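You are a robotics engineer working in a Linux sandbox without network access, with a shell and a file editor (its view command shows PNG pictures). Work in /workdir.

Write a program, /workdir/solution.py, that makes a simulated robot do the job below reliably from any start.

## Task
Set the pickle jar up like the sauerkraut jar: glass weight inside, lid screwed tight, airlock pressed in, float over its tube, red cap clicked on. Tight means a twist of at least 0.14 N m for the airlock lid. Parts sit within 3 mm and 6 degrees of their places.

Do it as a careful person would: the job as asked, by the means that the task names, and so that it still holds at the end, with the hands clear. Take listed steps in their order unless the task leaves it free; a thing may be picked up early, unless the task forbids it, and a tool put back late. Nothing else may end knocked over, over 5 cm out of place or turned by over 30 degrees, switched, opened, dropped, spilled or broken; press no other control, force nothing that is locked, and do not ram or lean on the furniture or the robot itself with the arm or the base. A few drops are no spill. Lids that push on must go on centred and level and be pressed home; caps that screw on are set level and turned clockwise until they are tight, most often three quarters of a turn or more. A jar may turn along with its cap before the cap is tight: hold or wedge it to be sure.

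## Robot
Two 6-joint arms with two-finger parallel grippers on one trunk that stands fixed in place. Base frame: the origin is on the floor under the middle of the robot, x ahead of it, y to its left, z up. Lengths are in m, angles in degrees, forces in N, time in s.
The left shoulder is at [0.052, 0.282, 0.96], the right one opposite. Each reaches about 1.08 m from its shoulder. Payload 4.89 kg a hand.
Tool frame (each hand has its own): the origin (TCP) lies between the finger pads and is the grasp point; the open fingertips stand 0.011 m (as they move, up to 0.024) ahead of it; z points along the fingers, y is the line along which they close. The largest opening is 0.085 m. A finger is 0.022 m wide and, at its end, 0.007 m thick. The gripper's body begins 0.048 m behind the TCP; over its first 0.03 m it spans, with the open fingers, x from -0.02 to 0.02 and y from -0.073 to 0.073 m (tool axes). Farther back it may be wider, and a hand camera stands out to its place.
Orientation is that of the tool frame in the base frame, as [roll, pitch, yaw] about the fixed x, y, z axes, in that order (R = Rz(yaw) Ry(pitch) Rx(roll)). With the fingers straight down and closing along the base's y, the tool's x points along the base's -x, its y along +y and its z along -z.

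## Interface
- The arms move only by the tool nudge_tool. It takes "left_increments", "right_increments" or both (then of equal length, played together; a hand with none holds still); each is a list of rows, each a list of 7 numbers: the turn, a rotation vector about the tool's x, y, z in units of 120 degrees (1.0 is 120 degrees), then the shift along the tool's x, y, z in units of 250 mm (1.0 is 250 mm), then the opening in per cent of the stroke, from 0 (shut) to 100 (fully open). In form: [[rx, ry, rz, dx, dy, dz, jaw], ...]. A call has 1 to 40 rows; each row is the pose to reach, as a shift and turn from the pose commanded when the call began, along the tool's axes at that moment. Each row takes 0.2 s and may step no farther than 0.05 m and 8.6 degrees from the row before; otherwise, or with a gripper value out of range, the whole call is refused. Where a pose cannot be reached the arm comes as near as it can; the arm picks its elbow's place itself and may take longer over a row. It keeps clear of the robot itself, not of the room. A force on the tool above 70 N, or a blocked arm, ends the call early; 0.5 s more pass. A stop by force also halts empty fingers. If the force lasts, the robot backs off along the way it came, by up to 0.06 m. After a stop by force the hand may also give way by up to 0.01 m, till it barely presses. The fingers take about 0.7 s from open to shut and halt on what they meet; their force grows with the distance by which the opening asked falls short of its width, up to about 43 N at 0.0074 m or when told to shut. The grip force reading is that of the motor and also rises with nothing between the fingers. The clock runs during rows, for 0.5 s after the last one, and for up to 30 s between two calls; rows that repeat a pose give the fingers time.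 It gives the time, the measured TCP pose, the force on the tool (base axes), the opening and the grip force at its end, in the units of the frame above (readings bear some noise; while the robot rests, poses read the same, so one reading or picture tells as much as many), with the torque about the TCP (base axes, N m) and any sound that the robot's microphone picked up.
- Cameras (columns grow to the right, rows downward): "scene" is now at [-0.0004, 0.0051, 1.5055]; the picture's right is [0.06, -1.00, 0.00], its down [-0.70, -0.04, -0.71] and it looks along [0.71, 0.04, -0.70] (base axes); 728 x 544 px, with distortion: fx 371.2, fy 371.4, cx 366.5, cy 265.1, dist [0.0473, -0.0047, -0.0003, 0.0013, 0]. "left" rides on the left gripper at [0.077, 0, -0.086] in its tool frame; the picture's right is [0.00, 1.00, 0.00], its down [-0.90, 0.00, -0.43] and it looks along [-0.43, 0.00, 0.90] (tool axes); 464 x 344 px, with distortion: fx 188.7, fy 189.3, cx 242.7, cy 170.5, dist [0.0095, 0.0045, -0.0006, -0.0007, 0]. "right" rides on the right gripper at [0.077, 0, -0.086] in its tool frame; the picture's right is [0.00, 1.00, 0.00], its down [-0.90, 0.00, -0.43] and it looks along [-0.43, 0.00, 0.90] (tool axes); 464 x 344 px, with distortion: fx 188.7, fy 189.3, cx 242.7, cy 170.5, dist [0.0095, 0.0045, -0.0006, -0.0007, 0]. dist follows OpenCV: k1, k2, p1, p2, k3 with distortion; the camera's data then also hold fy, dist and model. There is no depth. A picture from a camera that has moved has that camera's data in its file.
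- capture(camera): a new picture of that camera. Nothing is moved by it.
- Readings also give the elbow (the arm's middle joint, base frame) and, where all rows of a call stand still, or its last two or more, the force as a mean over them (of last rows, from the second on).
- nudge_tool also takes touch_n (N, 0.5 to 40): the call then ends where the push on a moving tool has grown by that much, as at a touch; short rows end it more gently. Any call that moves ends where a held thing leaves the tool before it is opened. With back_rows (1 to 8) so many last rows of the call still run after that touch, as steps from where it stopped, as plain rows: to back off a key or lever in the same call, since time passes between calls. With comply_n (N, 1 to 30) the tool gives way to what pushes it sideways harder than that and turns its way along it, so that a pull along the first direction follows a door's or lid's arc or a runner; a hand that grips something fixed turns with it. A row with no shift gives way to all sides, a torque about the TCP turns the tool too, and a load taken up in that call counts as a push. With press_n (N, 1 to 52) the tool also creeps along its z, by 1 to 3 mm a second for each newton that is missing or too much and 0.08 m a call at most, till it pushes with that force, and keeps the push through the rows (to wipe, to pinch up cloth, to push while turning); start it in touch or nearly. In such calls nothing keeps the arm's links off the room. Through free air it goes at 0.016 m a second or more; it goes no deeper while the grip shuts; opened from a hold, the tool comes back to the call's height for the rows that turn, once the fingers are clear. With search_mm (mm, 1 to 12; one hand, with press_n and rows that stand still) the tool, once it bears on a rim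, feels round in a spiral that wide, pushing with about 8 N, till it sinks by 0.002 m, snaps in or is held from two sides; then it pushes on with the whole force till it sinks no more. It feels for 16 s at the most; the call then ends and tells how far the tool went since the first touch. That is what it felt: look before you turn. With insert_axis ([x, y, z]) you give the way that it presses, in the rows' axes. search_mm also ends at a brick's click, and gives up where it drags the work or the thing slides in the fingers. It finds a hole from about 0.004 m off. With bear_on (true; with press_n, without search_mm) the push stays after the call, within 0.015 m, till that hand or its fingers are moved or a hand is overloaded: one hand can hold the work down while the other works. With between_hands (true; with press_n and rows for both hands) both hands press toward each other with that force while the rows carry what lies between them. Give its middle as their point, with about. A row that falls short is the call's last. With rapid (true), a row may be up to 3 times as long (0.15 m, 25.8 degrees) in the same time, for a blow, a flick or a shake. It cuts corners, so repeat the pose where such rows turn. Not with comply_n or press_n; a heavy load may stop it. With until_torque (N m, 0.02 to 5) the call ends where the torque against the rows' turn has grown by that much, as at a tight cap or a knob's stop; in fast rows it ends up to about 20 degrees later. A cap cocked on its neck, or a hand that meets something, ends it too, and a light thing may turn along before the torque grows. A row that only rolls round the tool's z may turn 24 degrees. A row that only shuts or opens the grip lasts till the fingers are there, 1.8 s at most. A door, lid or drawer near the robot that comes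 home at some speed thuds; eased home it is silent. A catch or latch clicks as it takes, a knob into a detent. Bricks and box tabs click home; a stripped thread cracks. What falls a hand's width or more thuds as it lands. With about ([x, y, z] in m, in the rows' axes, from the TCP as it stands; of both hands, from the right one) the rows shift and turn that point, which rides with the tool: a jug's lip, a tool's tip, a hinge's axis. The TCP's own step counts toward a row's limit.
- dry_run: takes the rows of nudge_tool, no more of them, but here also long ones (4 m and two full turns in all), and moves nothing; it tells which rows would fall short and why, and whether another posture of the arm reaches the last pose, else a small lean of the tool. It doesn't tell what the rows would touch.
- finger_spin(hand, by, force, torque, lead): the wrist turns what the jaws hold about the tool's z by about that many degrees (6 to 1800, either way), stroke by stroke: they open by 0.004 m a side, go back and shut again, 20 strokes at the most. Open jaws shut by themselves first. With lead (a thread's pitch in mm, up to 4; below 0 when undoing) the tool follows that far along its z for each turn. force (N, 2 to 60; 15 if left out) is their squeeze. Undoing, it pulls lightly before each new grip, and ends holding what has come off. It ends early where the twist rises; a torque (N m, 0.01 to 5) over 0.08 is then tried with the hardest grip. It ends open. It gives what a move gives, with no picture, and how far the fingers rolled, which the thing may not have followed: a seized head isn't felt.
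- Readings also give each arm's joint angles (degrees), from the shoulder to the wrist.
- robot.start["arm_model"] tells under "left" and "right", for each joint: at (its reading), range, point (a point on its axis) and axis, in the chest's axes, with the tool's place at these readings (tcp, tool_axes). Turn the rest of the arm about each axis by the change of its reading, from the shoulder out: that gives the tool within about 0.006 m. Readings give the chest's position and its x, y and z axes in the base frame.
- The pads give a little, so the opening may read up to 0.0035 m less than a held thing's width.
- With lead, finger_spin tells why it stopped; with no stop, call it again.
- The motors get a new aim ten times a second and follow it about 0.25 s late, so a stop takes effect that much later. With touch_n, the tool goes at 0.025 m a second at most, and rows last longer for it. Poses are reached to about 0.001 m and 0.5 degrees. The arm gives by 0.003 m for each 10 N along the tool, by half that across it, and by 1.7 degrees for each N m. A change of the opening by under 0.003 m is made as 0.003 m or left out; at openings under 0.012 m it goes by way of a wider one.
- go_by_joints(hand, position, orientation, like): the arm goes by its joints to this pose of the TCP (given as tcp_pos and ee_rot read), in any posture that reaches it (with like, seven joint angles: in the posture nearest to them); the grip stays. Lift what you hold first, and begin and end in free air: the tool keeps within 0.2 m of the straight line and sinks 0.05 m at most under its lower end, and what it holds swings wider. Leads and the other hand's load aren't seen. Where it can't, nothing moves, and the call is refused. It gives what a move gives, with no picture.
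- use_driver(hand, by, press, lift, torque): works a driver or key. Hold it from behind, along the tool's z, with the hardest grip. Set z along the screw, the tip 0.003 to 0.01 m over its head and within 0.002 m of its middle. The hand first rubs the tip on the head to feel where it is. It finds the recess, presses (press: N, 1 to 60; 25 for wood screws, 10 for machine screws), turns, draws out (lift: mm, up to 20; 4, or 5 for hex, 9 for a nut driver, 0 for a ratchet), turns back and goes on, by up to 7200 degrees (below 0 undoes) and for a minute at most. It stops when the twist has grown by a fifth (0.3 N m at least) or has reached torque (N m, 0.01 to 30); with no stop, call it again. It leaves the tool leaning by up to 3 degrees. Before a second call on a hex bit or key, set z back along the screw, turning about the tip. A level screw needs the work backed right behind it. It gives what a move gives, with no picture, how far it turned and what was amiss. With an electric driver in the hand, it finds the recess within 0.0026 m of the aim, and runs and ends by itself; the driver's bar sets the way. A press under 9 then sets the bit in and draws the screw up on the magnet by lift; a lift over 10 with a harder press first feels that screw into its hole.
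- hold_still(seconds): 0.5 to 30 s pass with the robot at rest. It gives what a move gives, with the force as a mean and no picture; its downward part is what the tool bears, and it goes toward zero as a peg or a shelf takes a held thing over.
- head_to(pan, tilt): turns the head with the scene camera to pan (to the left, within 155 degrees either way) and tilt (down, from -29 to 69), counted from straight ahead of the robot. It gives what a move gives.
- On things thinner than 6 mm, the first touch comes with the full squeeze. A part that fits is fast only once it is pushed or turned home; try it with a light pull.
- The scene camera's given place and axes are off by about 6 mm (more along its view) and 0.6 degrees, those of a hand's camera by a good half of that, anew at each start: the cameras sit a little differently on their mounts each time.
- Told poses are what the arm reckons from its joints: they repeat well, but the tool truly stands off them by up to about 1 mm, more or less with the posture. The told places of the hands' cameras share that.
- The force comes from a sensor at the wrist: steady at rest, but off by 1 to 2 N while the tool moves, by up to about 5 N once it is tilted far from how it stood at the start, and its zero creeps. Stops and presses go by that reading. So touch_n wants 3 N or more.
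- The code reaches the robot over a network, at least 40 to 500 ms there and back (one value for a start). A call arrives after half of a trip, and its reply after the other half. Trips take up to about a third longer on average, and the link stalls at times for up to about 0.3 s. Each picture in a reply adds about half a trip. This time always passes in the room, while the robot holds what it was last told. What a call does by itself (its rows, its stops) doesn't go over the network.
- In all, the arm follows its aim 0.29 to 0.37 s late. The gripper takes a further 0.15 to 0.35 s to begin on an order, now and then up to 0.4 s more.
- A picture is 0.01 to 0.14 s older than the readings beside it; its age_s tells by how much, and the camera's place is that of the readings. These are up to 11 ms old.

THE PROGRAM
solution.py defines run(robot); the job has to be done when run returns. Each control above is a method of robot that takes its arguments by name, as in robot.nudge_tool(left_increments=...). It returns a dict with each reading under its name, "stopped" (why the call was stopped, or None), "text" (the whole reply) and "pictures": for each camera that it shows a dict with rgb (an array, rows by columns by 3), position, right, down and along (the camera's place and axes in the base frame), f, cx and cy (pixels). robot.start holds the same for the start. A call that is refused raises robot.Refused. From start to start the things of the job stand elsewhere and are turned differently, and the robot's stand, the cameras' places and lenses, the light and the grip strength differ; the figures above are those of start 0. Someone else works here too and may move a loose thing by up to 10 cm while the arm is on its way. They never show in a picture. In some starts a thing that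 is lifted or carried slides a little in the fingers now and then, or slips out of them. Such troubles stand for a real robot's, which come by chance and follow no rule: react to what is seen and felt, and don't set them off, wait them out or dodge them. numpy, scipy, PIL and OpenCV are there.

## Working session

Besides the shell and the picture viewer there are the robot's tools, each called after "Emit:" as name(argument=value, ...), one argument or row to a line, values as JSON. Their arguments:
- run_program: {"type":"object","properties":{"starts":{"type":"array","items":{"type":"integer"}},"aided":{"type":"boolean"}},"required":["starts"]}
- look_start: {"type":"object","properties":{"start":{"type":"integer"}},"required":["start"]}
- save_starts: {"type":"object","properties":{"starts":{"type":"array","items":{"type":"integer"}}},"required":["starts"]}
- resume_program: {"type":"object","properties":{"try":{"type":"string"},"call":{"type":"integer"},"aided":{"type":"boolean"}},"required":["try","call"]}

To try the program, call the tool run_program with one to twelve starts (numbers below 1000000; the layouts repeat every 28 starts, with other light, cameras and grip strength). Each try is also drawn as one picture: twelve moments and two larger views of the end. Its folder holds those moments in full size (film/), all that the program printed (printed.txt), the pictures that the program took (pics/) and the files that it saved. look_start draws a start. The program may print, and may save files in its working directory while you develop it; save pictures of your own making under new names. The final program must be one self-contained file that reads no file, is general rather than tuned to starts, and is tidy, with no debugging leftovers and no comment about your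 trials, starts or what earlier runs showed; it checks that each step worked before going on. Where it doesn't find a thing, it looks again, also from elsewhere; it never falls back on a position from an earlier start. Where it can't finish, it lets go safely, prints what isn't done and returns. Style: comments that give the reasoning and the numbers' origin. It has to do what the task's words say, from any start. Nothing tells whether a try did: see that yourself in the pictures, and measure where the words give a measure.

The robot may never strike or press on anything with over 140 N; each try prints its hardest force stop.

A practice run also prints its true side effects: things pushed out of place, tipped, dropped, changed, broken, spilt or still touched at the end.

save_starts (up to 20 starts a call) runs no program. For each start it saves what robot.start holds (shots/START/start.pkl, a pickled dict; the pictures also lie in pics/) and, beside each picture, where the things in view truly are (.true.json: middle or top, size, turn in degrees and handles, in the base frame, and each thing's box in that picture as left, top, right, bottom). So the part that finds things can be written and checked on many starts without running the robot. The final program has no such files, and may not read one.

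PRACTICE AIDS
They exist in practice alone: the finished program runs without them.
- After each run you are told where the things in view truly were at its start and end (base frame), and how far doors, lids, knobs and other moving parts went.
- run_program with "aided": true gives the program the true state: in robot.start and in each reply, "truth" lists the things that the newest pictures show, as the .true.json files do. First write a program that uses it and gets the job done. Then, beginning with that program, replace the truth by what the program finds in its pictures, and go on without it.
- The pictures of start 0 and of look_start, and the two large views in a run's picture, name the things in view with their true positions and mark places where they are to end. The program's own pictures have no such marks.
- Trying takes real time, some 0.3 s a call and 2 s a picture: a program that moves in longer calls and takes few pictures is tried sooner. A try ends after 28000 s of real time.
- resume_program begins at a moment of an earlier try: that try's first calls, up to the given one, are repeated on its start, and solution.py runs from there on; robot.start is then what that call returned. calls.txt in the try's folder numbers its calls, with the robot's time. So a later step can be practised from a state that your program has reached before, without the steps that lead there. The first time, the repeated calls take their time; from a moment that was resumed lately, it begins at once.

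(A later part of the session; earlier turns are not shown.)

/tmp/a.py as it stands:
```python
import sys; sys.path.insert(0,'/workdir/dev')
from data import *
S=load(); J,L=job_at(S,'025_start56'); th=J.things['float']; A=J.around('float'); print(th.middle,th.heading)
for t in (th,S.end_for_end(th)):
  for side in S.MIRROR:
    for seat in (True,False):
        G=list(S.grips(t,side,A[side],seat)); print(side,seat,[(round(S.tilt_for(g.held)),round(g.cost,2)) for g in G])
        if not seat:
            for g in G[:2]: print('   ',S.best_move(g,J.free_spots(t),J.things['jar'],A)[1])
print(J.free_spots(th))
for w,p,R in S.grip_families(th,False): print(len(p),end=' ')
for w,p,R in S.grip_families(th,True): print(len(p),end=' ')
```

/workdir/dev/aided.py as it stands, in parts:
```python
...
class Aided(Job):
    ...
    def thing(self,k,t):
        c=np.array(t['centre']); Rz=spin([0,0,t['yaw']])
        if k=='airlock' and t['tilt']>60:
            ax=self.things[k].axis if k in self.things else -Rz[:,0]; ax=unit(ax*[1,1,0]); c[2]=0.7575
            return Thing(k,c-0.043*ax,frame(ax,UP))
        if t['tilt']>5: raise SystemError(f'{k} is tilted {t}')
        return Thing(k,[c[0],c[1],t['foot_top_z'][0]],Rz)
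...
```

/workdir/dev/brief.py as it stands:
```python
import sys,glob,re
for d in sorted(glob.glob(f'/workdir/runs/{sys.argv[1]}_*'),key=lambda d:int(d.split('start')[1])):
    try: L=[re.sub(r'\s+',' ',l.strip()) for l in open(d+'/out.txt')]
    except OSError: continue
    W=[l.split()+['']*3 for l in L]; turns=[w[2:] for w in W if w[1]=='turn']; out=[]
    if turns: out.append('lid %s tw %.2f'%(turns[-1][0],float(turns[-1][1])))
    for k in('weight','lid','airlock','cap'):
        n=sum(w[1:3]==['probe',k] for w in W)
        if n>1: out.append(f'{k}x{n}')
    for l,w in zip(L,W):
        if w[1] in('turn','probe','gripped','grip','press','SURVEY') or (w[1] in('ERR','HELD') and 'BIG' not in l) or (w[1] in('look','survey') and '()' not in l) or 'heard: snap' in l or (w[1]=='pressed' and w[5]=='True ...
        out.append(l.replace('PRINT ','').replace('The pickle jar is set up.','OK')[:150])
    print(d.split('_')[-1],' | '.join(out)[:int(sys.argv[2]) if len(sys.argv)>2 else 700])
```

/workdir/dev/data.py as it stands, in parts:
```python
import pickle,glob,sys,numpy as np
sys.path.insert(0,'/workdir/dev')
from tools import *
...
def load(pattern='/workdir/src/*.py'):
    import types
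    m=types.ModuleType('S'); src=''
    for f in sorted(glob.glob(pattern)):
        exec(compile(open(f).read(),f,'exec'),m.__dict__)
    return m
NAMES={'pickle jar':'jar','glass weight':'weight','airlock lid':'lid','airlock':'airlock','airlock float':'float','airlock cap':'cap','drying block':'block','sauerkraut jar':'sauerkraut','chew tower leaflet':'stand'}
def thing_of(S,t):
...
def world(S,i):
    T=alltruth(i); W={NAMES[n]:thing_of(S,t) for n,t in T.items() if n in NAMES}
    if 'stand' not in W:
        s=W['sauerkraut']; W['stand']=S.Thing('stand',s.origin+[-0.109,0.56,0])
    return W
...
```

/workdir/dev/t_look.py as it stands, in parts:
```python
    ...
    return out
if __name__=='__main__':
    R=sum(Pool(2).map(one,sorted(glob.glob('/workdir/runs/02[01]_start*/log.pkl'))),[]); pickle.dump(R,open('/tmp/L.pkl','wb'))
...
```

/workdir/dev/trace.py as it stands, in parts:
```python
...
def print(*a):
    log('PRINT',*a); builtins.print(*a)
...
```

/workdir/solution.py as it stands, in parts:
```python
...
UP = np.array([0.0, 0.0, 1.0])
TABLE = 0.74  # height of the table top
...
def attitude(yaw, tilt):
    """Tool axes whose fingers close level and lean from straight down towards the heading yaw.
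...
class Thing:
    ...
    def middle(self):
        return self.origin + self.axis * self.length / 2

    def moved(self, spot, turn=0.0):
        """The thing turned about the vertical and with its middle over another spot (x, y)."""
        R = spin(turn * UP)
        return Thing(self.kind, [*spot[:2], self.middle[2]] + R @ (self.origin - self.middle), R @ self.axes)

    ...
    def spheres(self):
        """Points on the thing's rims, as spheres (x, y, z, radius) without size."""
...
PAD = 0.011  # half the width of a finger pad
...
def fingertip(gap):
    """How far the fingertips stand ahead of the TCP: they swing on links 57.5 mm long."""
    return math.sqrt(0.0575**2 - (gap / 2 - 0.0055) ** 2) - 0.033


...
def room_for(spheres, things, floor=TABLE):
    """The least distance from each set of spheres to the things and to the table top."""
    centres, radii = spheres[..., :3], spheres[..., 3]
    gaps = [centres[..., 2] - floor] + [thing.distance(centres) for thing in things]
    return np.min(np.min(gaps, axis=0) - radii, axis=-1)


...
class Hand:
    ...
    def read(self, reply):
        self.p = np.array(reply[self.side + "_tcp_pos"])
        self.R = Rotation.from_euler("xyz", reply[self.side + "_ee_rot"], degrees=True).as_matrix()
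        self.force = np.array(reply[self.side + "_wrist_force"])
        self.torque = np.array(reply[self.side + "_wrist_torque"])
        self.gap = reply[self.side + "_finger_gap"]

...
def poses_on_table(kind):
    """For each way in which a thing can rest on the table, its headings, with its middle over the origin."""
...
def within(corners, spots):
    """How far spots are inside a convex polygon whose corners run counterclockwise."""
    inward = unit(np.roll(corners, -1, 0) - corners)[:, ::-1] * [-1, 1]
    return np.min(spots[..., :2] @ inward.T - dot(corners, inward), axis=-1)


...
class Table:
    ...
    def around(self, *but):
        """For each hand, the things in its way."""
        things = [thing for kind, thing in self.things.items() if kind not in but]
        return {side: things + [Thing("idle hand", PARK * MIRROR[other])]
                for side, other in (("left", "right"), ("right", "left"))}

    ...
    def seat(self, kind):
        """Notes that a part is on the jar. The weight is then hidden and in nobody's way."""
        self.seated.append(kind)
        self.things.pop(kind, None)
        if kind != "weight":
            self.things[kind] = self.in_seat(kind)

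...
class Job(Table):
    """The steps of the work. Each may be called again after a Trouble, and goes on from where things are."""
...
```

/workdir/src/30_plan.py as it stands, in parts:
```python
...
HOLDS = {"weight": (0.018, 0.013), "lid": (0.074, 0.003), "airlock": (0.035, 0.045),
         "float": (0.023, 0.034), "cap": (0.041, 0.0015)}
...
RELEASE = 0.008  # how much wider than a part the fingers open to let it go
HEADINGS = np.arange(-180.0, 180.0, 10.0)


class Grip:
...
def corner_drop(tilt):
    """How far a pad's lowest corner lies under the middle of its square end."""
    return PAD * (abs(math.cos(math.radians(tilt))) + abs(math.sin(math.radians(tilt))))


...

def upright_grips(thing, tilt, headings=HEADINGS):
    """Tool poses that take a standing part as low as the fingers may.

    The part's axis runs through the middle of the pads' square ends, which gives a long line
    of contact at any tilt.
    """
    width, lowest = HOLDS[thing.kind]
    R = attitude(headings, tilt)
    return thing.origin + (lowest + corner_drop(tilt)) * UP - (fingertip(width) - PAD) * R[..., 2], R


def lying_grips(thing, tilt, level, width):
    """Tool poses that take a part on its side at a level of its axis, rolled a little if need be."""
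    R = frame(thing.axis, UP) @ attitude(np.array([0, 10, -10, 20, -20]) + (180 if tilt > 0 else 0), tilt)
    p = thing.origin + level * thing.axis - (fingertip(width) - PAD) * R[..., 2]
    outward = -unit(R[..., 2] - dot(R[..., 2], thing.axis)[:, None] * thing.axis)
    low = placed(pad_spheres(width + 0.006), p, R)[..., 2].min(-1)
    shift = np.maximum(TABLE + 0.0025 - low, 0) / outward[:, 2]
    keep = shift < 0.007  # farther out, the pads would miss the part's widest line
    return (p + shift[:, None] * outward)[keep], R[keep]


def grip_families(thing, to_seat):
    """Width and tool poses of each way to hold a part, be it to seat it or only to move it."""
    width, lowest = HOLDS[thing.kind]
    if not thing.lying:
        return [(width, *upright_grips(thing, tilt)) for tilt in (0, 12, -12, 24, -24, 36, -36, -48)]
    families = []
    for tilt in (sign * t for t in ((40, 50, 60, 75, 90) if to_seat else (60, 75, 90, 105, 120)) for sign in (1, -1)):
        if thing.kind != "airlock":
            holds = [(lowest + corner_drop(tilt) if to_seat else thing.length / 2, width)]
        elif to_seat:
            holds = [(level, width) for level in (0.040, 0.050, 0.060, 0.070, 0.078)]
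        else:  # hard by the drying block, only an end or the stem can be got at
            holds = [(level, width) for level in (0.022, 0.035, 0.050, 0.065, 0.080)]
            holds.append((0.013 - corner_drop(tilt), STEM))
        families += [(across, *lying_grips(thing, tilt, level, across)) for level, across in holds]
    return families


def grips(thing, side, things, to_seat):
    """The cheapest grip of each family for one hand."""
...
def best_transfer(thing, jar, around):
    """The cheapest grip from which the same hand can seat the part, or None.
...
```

```bash
cd /workdir && python3 - <<'EOF'
s=open('src/30_plan.py').read()
old=s[s.index('def upright_grips('):s.index('def lying_grips(')]
new='''def level_grips(lowest, width, tilt, headings):
    """Tool poses whose fingers close level about the vertical through a point, and reach down to it.

    The vertical runs through the middle of the pads' square ends, which gives a long line of
    contact at any tilt.
    """
    R = attitude(headings, tilt)
    return lowest + corner_drop(tilt) * UP - (fingertip(width) - PAD) * R[..., 2], R


def upright_grips(thing, tilt, headings=HEADINGS):
    """Tool poses that take a standing part as low as the fingers may."""
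    width, lowest = HOLDS[thing.kind]
    return level_grips(thing.origin + lowest * UP, width, tilt, headings)


'''
s=s.replace(old,new)
s=s.replace('''upright_grips(thing, tilt)) for tilt in (0, 12, -12, 24, -24, 36, -36, -48)]
    families = []
''','''upright_grips(thing, tilt)) for tilt in TILTS]
    families = []
    if thing.kind == "float" and not to_seat:  # it is short enough to be taken by its ends
        lowest_point, headings = np.append(thing.middle[:2], TABLE + 0.0025), thing.heading + np.array([90, -90])
        families += [(thing.length, *level_grips(lowest_point, thing.length, tilt, headings)) for tilt in TILTS]
''')
s=s.replace('''HEADINGS = np.arange(-180.0, 180.0, 10.0)
''','''HEADINGS = np.arange(-180.0, 180.0, 10.0)
TILTS = (0, 12, -12, 24, -24, 36, -36, -48)  # at +48 the camera would touch the table
''')
open('src/30_plan.py','w').write(s)
EOF
cat > dev/t_fallen.py <<'EOF'
import sys; sys.path.insert(0,'/workdir/dev')
from data import *
from multiprocessing import Pool
S=load()
def one(i):
    W=world(S,i); rng=np.random.default_rng(i); out=[]; J=S.Job.__new__(S.Job)
    sk=W['sauerkraut'].origin; A=W['stand'].axes
    J.corners=np.array([(sk+A@[x,y,0])[:2] for x,y in ((-.41,-.12),(.35,-.12),(.35,1),(-.41,1))])
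    order=list(S.SEATS)
    for k in order:
        J.things={q:t for q,t in W.items() if q not in order[:order.index(k)+1]}; J.seated=[]
        for q in order[:order.index(k)]: J.seat(q)
        n=0
        while n<(4 if k in('float','airlock') else 2):
            spot=W[k].middle+rng.random()*(W['jar'].origin-W[k].middle)+np.r_[rng.normal(size=2)*0.05,0]
            th=list(S.poses_on_table(k))[-1][0].moved(spot,rng.random()*360 if k in('float','airlock') else 0)
            if S.room_for(th.spheres(),J.things.values(),-9)<0.001 or S.within(J.corners,spot)<0.02: continue
            n+=1; J.things[k]=th; Ar=J.around(k); g=S.best_transfer(th,J.things['jar'],Ar); r='direct'
            if not g or g.cost>=S.DEAR:
                G=sorted([g for side in S.MIRROR for g in S.grips(th,side,Ar[side],False)],key=lambda g:g.cost)
                r='move' if G else 'dear' if g else 'NONE'
            d={q:round(float(S.room_for(th.spheres(),[t],-9)),3) for q,t in J.things.items() if q!=k}; near=min(d,key=d.get)
            out.append((i,k,r,near,d[near],th)); del J.things[k]
    return [(*o[:5],o[5].origin,o[5].axes) for o in out]
if __name__=='__main__':
    R=sum(Pool(2).map(one,range(28)),[]); pickle.dump(R,open('/tmp/F.pkl','wb'))
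    for k in S.SEATS:
        print(k,{r:sum(x[1:3]==(k,r) for x in R) for r in('direct','move','dear','NONE')},[(x[0],x[3],x[4]) for x in R if x[1:3]==(k,'NONE')])
EOF
python3 /tmp/a.py | head -8; time python3 dev/t_fallen.py; cat src/*.py dev/trace.py > solution.py
```

```text
[0.9239 0.0679 0.7515] 10.906747709403678
right True []
right False []
left True []
left False []
right True []
right False []
left True []
weight {'direct': 52, 'move': 1, 'dear': 0, 'NONE': 3} [(1, 'jar', 0.001), (2, 'stand', 0.121), (16, 'jar', 0.041)]
lid {'direct': 55, 'move': 0, 'dear': 0, 'NONE': 1} [(23, 'jar', 0.015)]
airlock {'direct': 63, 'move': 45, 'dear': 0, 'NONE': 4} [(10, 'sauerkraut', 0.1), (14, 'jar', 0.016), (18, 'jar', 0.016), (23, 'jar', 0.009)]
float {'direct': 62, 'move': 40, 'dear': 0, 'NONE': 10} [(0, 'jar', 0.042), (2, 'jar', 0.005), (2, 'jar', 0.014), (3, 'sauerkraut', 0.013), (3, 'sauerkraut', 0.069), (3, 'block', 0.032), (8, 'jar', 0.02), (8, 'jar', 0.003), (15, 'jar', 0.005), (16, 'jar', 0.003)]
cap {'direct': 55, 'move': 0, 'dear': 0, 'NONE': 1} [(8, 'jar', 0.057)]
real	2m24.732s
user	4m22.799s
sys	0m0.244s
```

Emit:
run_program(
  starts=[57,58,59,60,61,62,63,64,66,67,68,69],
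  aided=true,
)

```text
start 57: the program ran to its end; ended at 524 s after 298 calls; force stops 0; side effects: none; picture: runs/026_start57/film.png
truly, at the start (base frame, m): pickle jar middle [0.858, -0.04, 0.803], turned 81.0 degrees; glass weight middle [0.996, 0.107, 0.754], turned 117.0 degrees; airlock float middle [0.672, -0.115, 0.763], turned 108.0 degrees; airlock lid middle [0.776, 0.088, 0.757], turned 7.0 degrees; airlock middle [0.689, -0.205, 0.757], turned -31.0 degrees; airlock cap middle [0.737, -0.103, 0.746], turned -32.0 degrees
truly, at the end (base frame, m): pickle jar middle [0.858, -0.044, 0.803], turned 52.0 degrees; glass weight middle [0.859, -0.044, 0.848], turned 65.0 degrees; airlock float middle [0.857, -0.044, 0.913], turned 98.0 degrees; airlock lid middle [0.858, -0.044, 0.869], turned -121.0 degrees; airlock middle [0.858, -0.044, 0.911], turned -161.0 degrees; airlock cap middle [0.858, -0.044, 0.951], turned -22.0 degrees
The pickle jar is set up.

start 58: the program ran to its end; ended at 472 s after 272 calls; force stops 0; side effects: none; picture: runs/026_start58/film.png
truly, at the start (base frame, m): pickle jar middle [0.887, 0.11, 0.803], turned 103.0 degrees; glass weight middle [1.001, 0.18, 0.754], turned -166.0 degrees; airlock float middle [0.901, 0.202, 0.763], turned 113.0 degrees; airlock lid middle [0.791, 0.231, 0.757], turned -127.0 degrees; airlock middle [0.773, -0.02, 0.757], turned 79.0 degrees; airlock cap middle [0.726, 0.079, 0.746], turned -23.0 degrees
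truly, at the end (base frame, m): pickle jar middle [0.891, 0.101, 0.803], turned 45.0 degrees; glass weight middle [0.892, 0.101, 0.848], turned 165.0 degrees; airlock float middle [0.891, 0.102, 0.913], turned 139.0 degrees; airlock lid middle [0.891, 0.101, 0.869], turned 75.0 degrees; airlock middle [0.891, 0.101, 0.911], turned -158.0 degrees; airlock cap middle [0.891, 0.101, 0.951], turned -23.0 degrees
The pickle jar is set up.

start 59: the program ran to its end; ended at 550 s after 345 calls; force stops 0; side effects: none; picture: runs/026_start59/film.png
truly, at the start (base frame, m): pickle jar middle [0.815, 0.112, 0.803], turned 119.0 degrees; glass weight middle [0.893, 0.16, 0.754], turned 124.0 degrees; airlock float middle [0.939, 0.068, 0.763], turned -54.0 degrees; airlock lid middle [0.723, 0.27, 0.757], turned -17.0 degrees; airlock middle [0.842, 0.225, 0.757], turned -79.0 degrees; airlock cap middle [0.759, 0.004, 0.746], turned 143.0 degrees
truly, at the end (base frame, m): pickle jar middle [0.826, 0.102, 0.803], turned 60.0 degrees; glass weight middle [0.827, 0.102, 0.848], turned 146.0 degrees; airlock float middle [0.825, 0.102, 0.913], turned -85.0 degrees; airlock lid middle [0.826, 0.102, 0.869], turned -176.0 degrees; airlock middle [0.826, 0.102, 0.911], turned 163.0 degrees; airlock cap middle [0.826, 0.102, 0.951], turned 123.0 degrees
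The pickle jar is set up.

start 60: the program ran to its end; ended at 383 s after 135 calls; force stops 0; side effects: none; picture: runs/026_start60/film.png
truly, at the start (base frame, m): pickle jar middle [0.767, 0.078, 0.803], turned -38.0 degrees; glass weight middle [0.996, 0.096, 0.754], turned -162.0 degrees; airlock float middle [0.814, -0.062, 0.763], turned 106.0 degrees; airlock lid middle [0.792, -0.143, 0.757], turned -6.0 degrees; airlock middle [0.867, -0.22, 0.757], turned -3.0 degrees; airlock cap middle [0.973, -0.058, 0.746], turned -9.0 degrees; drying block middle [0.89, -0.15, 0.754], turned -90.0 degrees
truly, at the end (base frame, m): pickle jar middle [0.767, 0.078, 0.803], turned -38.0 degrees; glass weight middle [1.035, 0.153, 0.754], turned -161.0 degrees; airlock float middle [0.814, -0.062, 0.763], turned 106.0 degrees; airlock lid middle [0.792, -0.143, 0.757], turned -6.0 degrees; airlock middle [0.867, -0.22, 0.757], turned -3.0 degrees; airlock cap middle [0.973, -0.058, 0.746], turned -9.0 degrees
Setting the weight: there is no way to get at the weight.
Setting the weight: there is no way to get at the weight.
Setting the weight: there is no way to get at the weight.
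Setting the weight: there is no way to get at the weight.
Setting the weight: there is no way to get at the weight.
Not done: glass weight inside, lid screwed tight, airlock pressed in, float over its tube, red cap clicked on.

start 61: the program ran to its end; ended at 709 s after 353 calls; force stops 0; side effects: none; picture: runs/026_start61/film.png
truly, at the start (base frame, m): pickle jar middle [0.78, 0.018, 0.803], turned 100.0 degrees; glass weight middle [0.879, 0.182, 0.754], turned 98.0 degrees; airlock float middle [0.739, 0.099, 0.763], turned 2.0 degrees; airlock lid middle [0.753, 0.313, 0.757], turned 73.0 degrees; airlock middle [0.982, -0.057, 0.757], turned 61.0 degrees; airlock cap middle [0.733, -0.094, 0.746], turned 49.0 degrees
truly, at the end (base frame, m): pickle jar middle [0.78, 0.006, 0.803], turned 14.0 degrees; glass weight middle [0.782, 0.005, 0.848], turned 2.0 degrees; airlock float middle [0.739, 0.099, 0.763], turned 2.0 degrees; airlock lid middle [0.78, 0.006, 0.869], turned -116.0 degrees; airlock middle [0.78, 0.006, 0.911], turned -157.0 degrees; airlock cap middle [0.733, -0.094, 0.746], turned 49.0 degrees
Setting the airlock: the airlock is not seen in its seat.
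Setting the airlock: stopped in row 3 (left hand): the held thing left the tool; the commanded pose is now the measured one.
Setting the airlock: the airlock does not go home.
Setting the airlock: stopped in row 3 (left hand): the held thing left the tool; the commanded pose is now the measured one.
Setting the airlock: stopped in row 3 (left hand): the held thing left the tool; the commanded pose is now the measured one.
Not done: airlock pressed in, float over its tube, red cap clicked on.

start 62: the program ran to its end; ended at 481 s after 303 calls; force stops 0; side effects: none; picture: runs/026_start62/film.png
truly, at the start (base frame, m): pickle jar middle [0.946, 0.24, 0.803], turned -171.0 degrees; glass weight middle [0.776, 0.437, 0.754], turned -133.0 degrees; airlock float middle [0.762, -0.024, 0.763], turned 167.0 degrees; airlock lid middle [0.778, 0.267, 0.757], turned 107.0 degrees; airlock middle [0.724, 0.085, 0.757], turned 98.0 degrees; airlock cap middle [0.969, 0.087, 0.746], turned -162.0 degrees
truly, at the end (base frame, m): pickle jar middle [0.944, 0.241, 0.803], turned -174.0 degrees; glass weight middle [0.944, 0.242, 0.848], turned -155.0 degrees; airlock float middle [0.946, 0.24, 0.913], turned -173.0 degrees; airlock lid middle [0.944, 0.241, 0.869], turned 17.0 degrees; airlock middle [0.944, 0.241, 0.911], turned -180.0 degrees; airlock cap middle [0.944, 0.241, 0.951], turned -170.0 degrees
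The pickle jar is set up.

start 63: the program ran to its end; ended at 530 s after 293 calls; force stops 0; side effects: none; picture: runs/026_start63/film.png
truly, at the start (base frame, m): pickle jar middle [0.876, 0.075, 0.803], turned 175.0 degrees; glass weight middle [0.588, 0.085, 0.754], turned -164.0 degrees; airlock float middle [0.653, 0.083, 0.763], turned 61.0 degrees; airlock lid middle [0.812, 0.25, 0.757], turned 106.0 degrees; airlock middle [0.554, -0.071, 0.757], turned 40.0 degrees; airlock cap middle [0.753, 0.082, 0.746], turned -166.0 degrees; chew tower leaflet middle [0.831, 0.53, 0.873], turned 90.0 degrees; drying block middle [0.74, -0.05, 0.754], turned -90.0 degrees
truly, at the end (base frame, m): pickle jar middle [0.88, 0.073, 0.803], turned 163.0 degrees; airlock float middle [0.88, 0.075, 0.913], turned 55.0 degrees; airlock lid middle [0.88, 0.073, 0.869], turned 6.0 degrees; airlock middle [0.88, 0.073, 0.911], turned -159.0 degrees; airlock cap middle [0.88, 0.073, 0.951], turned 179.0 degrees
Setting the weight: the weight left the fingers.
The pickle jar is set up.

start 64: the program ran to its end; ended at 475 s after 241 calls; force stops 0; side effects: none; picture: runs/026_start64/film.png
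truly, at the start (base frame, m): pickle jar middle [0.811, 0.17, 0.803], turned -172.0 degrees; glass weight middle [0.897, 0.273, 0.754], turned -180.0 degrees; airlock float middle [0.734, 0.196, 0.763], turned -57.0 degrees; airlock lid middle [0.757, 0.285, 0.757], turned -152.0 degrees; airlock middle [0.611, 0.122, 0.757], turned -166.0 degrees; airlock cap middle [0.711, 0.091, 0.746], turned 178.0 degrees
truly, at the end (base frame, m): pickle jar middle [0.811, 0.17, 0.803], turned -175.0 degrees; glass weight middle [0.812, 0.171, 0.848], turned -152.0 degrees; airlock float middle [0.81, 0.172, 0.913], turned -76.0 degrees; airlock lid middle [0.811, 0.17, 0.869], turned 37.0 degrees; airlock middle [0.811, 0.17, 0.911], turned 171.0 degrees; airlock cap middle [0.811, 0.17, 0.951], turned 179.0 degrees
The pickle jar is set up.

start 66: the program ran to its end; ended at 527 s after 298 calls; force stops 0; side effects: none; picture: runs/026_start66/film.png
truly, at the start (base frame, m): pickle jar middle [0.859, 0.151, 0.803], turned 34.0 degrees; glass weight middle [0.963, 0.288, 0.754], turned 79.0 degrees; airlock float middle [0.76, -0.052, 0.763], turned 112.0 degrees; airlock lid middle [0.81, 0.286, 0.757], turned -35.0 degrees; airlock middle [0.982, 0.189, 0.757], turned 123.0 degrees; airlock cap middle [0.749, 0.015, 0.746], turned 105.0 degrees
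truly, at the end (base frame, m): pickle jar middle [0.858, 0.15, 0.803], turned 32.0 degrees; glass weight middle [0.86, 0.151, 0.848], turned 136.0 degrees; airlock float middle [0.858, 0.149, 0.913], turned 134.0 degrees; airlock lid middle [0.858, 0.15, 0.869], turned -145.0 degrees; airlock middle [0.858, 0.15, 0.911], turned -180.0 degrees; airlock cap middle [0.858, 0.15, 0.951], turned 115.0 degrees
The pickle jar is set up.

start 67: the program ran to its end; ended at 767 s after 352 calls; force stops 0; side effects: none; picture: runs/026_start67/film.png
truly, at the start (base frame, m): pickle jar middle [0.675, -0.028, 0.803], turned -20.0 degrees; glass weight middle [0.681, 0.237, 0.754], turned 118.0 degrees; airlock float middle [0.791, 0.287, 0.763], turned -102.0 degrees; airlock lid middle [0.808, 0.16, 0.757], turned -54.0 degrees; airlock middle [0.705, 0.091, 0.757], turned 113.0 degrees; airlock cap middle [0.856, 0.262, 0.746], turned 30.0 degrees
truly, at the end (base frame, m): pickle jar middle [0.696, -0.042, 0.803], turned -143.0 degrees; glass weight middle [0.698, -0.046, 0.848], turned -35.0 degrees; airlock float middle [0.791, 0.287, 0.763], turned -102.0 degrees; airlock lid middle [0.696, -0.042, 0.869], turned 77.0 degrees; airlock middle [0.696, -0.042, 0.911], turned 148.0 degrees; airlock cap middle [0.856, 0.262, 0.746], turned 30.0 degrees
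Setting the airlock: the airlock is not seen in its seat.
Setting the airlock: stopped in row 3 (left hand): the held thing left the tool; the commanded pose is now the measured one.
Setting the airlock: the airlock does not go home.
Setting the airlock: stopped in row 3 (left hand): the held thing left the tool; the commanded pose is now the measured one.
Setting the airlock: stopped in row 3 (left hand): the held thing left the tool; the commanded pose is now the measured one.
Not done: airlock pressed in, float over its tube, red cap clicked on.

start 68: the program ran to its end; ended at 541 s after 271 calls; force stops 0; side effects: none; picture: runs/026_start68/film.png
truly, at the start (base frame, m): pickle jar middle [0.857, 0.072, 0.803], turned -29.0 degrees; glass weight middle [0.829, 0.216, 0.754], turned -145.0 degrees; airlock float middle [0.699, 0.082, 0.763], turned -85.0 degrees; airlock lid middle [0.729, 0.208, 0.757], turned -76.0 degrees; airlock middle [0.658, -0.03, 0.757], turned -174.0 degrees; airlock cap middle [0.943, -0.109, 0.746], turned -139.0 degrees
truly, at the end (base frame, m): pickle jar middle [0.857, 0.074, 0.803], turned -33.0 degrees; glass weight middle [0.857, 0.074, 0.848], turned -159.0 degrees; airlock float middle [0.857, 0.074, 0.913], turned -83.0 degrees; airlock lid middle [0.857, 0.074, 0.869], turned -176.0 degrees; airlock middle [0.857, 0.074, 0.911], turned -159.0 degrees; airlock cap middle [0.857, 0.074, 0.951], turned -118.0 degrees
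The pickle jar is set up.

start 69: the program ran to its end; ended at 514 s after 275 calls; force stops 0; side effects: none; picture: runs/026_start69/film.png
truly, at the start (base frame, m): pickle jar middle [0.774, 0.133, 0.803], turned 162.0 degrees; glass weight middle [0.652, 0.188, 0.754], turned 78.0 degrees; airlock float middle [0.704, 0.032, 0.763], turned 28.0 degrees; airlock lid middle [0.622, -0.062, 0.757], turned 142.0 degrees; airlock middle [0.872, -0.044, 0.757], turned -16.0 degrees; airlock cap middle [0.775, -0.009, 0.746], turned -123.0 degrees; chew tower leaflet middle [0.881, 0.43, 0.873], turned 90.0 degrees; drying block middle [0.839, -0.101, 0.754], turned -90.0 degrees
truly, at the end (base frame, m): pickle jar middle [0.779, 0.131, 0.803], turned 142.0 degrees; glass weight middle [0.78, 0.13, 0.848], turned 57.0 degrees; airlock float middle [0.778, 0.131, 0.913], turned 4.0 degrees; airlock lid middle [0.779, 0.131, 0.869], turned 72.0 degrees; airlock middle [0.779, 0.131, 0.911], turned -142.0 degrees; airlock cap middle [0.779, 0.131, 0.951], turned -93.0 degrees
The pickle jar is set up.
```

```bash
cd /workdir && ls && wc -l src/*.py && python3 dev/brief.py 026 1500
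```

```text
__pycache__
dev
e0r.npy
kin0.py
m1.py
mont.py
pics
runs
shots
solution.py
src
start0
summ.py
v
  170 src/10_geometry.py
  106 src/20_arm.py
  276 src/30_plan.py
  136 src/40_hand.py
   63 src/50_views.py
  209 src/55_fit.py
  199 src/60_find.py
  172 src/65_table.py
  323 src/70_job.py
 1654 total
start57 lid 480 tw 0.32 | capx4 | [75] MOVED weight 0.06825 | [118] LAID | [524] OK | [524] END cpu 47
start58 lid 510 tw 0.27 | capx4 | [472] OK | [472] END cpu 38
start59 lid 510 tw 0.19 | airlockx3 | capx25 | [65] look weight () | [427] HELD cap (1.9 0.3 -1.6) tilt 1 0.677 BIG | [550] OK | [550] END cpu 39
start60 [75] MOVED weight 0.07006 | [75] Setting the weight: there is no way to get at the weight. | [135] Setting the weight: there is no way to get at the weight. | [210] Setting the weight: there is no way to get at the weight. | [283] Setting the weight: there is no way to get at the weight. | [360] Setting the weight: there is no way to get at the weight. | [383] Not done: glass weight inside, lid screwed tight, airlock pressed in, float over its tube, red cap clicked on. | [383] END cpu 101
start61 lid 530 tw 0.24 | [334] Setting the airlock: the airlock is not seen in its seat. | [430] EVENT stopped in row 3 (left hand): the held thing left the tool; the commanded pose is now the measured one | [430] Setting the airlock: stopped in row 3 (left hand): the held thing left the tool; the commanded pose is now the measured one. | [508] pressed airlock False 0 False -0.001609 | [510] Setting the airlock: the airlock does not go home. | [601] EVENT stopped in row 3 (left hand): the held thing left the tool; the commanded pose is now the measured one | [601] Setting the airlock: stopped in row 3 (left hand): the held thing left the tool; the commanded pose is now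 the measured one. | [702] pressed airlock True 54.9 False -0.001209 | [703] EVENT stopped in row 3 (left hand): the held thing left the tool; the commanded pose is now the measured one | [703] Setting the airlock: stopped in row 3 (left hand): the held thing left the tool; the commanded pose is now the measured one. | [709] Not done: airlock pressed in, float over its tube, red cap clicked on. | [709] END cpu 100
start62 lid 440 tw 0.23 | airlockx7 | capx4 | [293] HELD airlock (-0.4 0.6 5.3) tilt 0 0.748 BIG | [304] HELD airlock (-0.5 0.4 5.2) tilt 1 0.3557 BIG | [481] OK | [481] END cpu 37
start63 lid 460 tw 0.27 | airlockx3 | capx3 | [90] EVENT stopped in row 10 (left hand): the held thing left the tool; the commanded pose is now the measured one | [90] Setting the weight: the weight left the fingers. | [208] MOVED lid 0.062 | [530] OK | [530] END cpu 64
start64 lid 450 tw 0.23 | [475] OK | [475] END cpu 43
start66 lid 460 tw 0.25 | lidx2 | [86] missed weight (6.641e-05 -0.0004148 0.0003526) | [92] MOVED weight 0.09456 | [330] LAID | [527] OK | [527] END cpu 49
start67 lid 570 tw 0.24 | [243] ERR jar+ (3.1 -1.5) BIG | [243] MOVED jar 0.01705 | [248] ERR jar+ (3.3 -1.5) BIG | [364] Setting the airlock: the airlock is not seen in its seat. | [470] EVENT stopped in row 3 (left hand): the held thing left the tool; the commanded pose is now the measured one | [470] Setting the airlock: stopped in row 3 (left hand): the held thing left the tool; the commanded pose is now the measured one. | [554] pressed airlock False 0 False -0.001509 | [555] Setting the airlock: the airlock does not go home. | [659] EVENT stopped in row 3 (left hand): the held thing left the tool; the commanded pose is now the measured one | [659] Setting the airlock: stopped in row 3 (left hand): the held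 thing left the tool; the commanded pose is now the measured one. | [759] EVENT stopped in row 3 (left hand): the held thing left the tool; the commanded pose is now the measured one | [759] Setting the airlock: stopped in row 3 (left hand): the held thing left the tool; the commanded pose is now the measured one. | [766] Not done: airlock pressed in, float over its tube, red cap clicked on. | [766] END cpu 103
start68 lid 450 tw 0.26 | capx3 | [541] OK | [541] END cpu 42
start69 lid 470 tw 0.24 | [295] LAID | [514] OK | [514] END cpu 51
```

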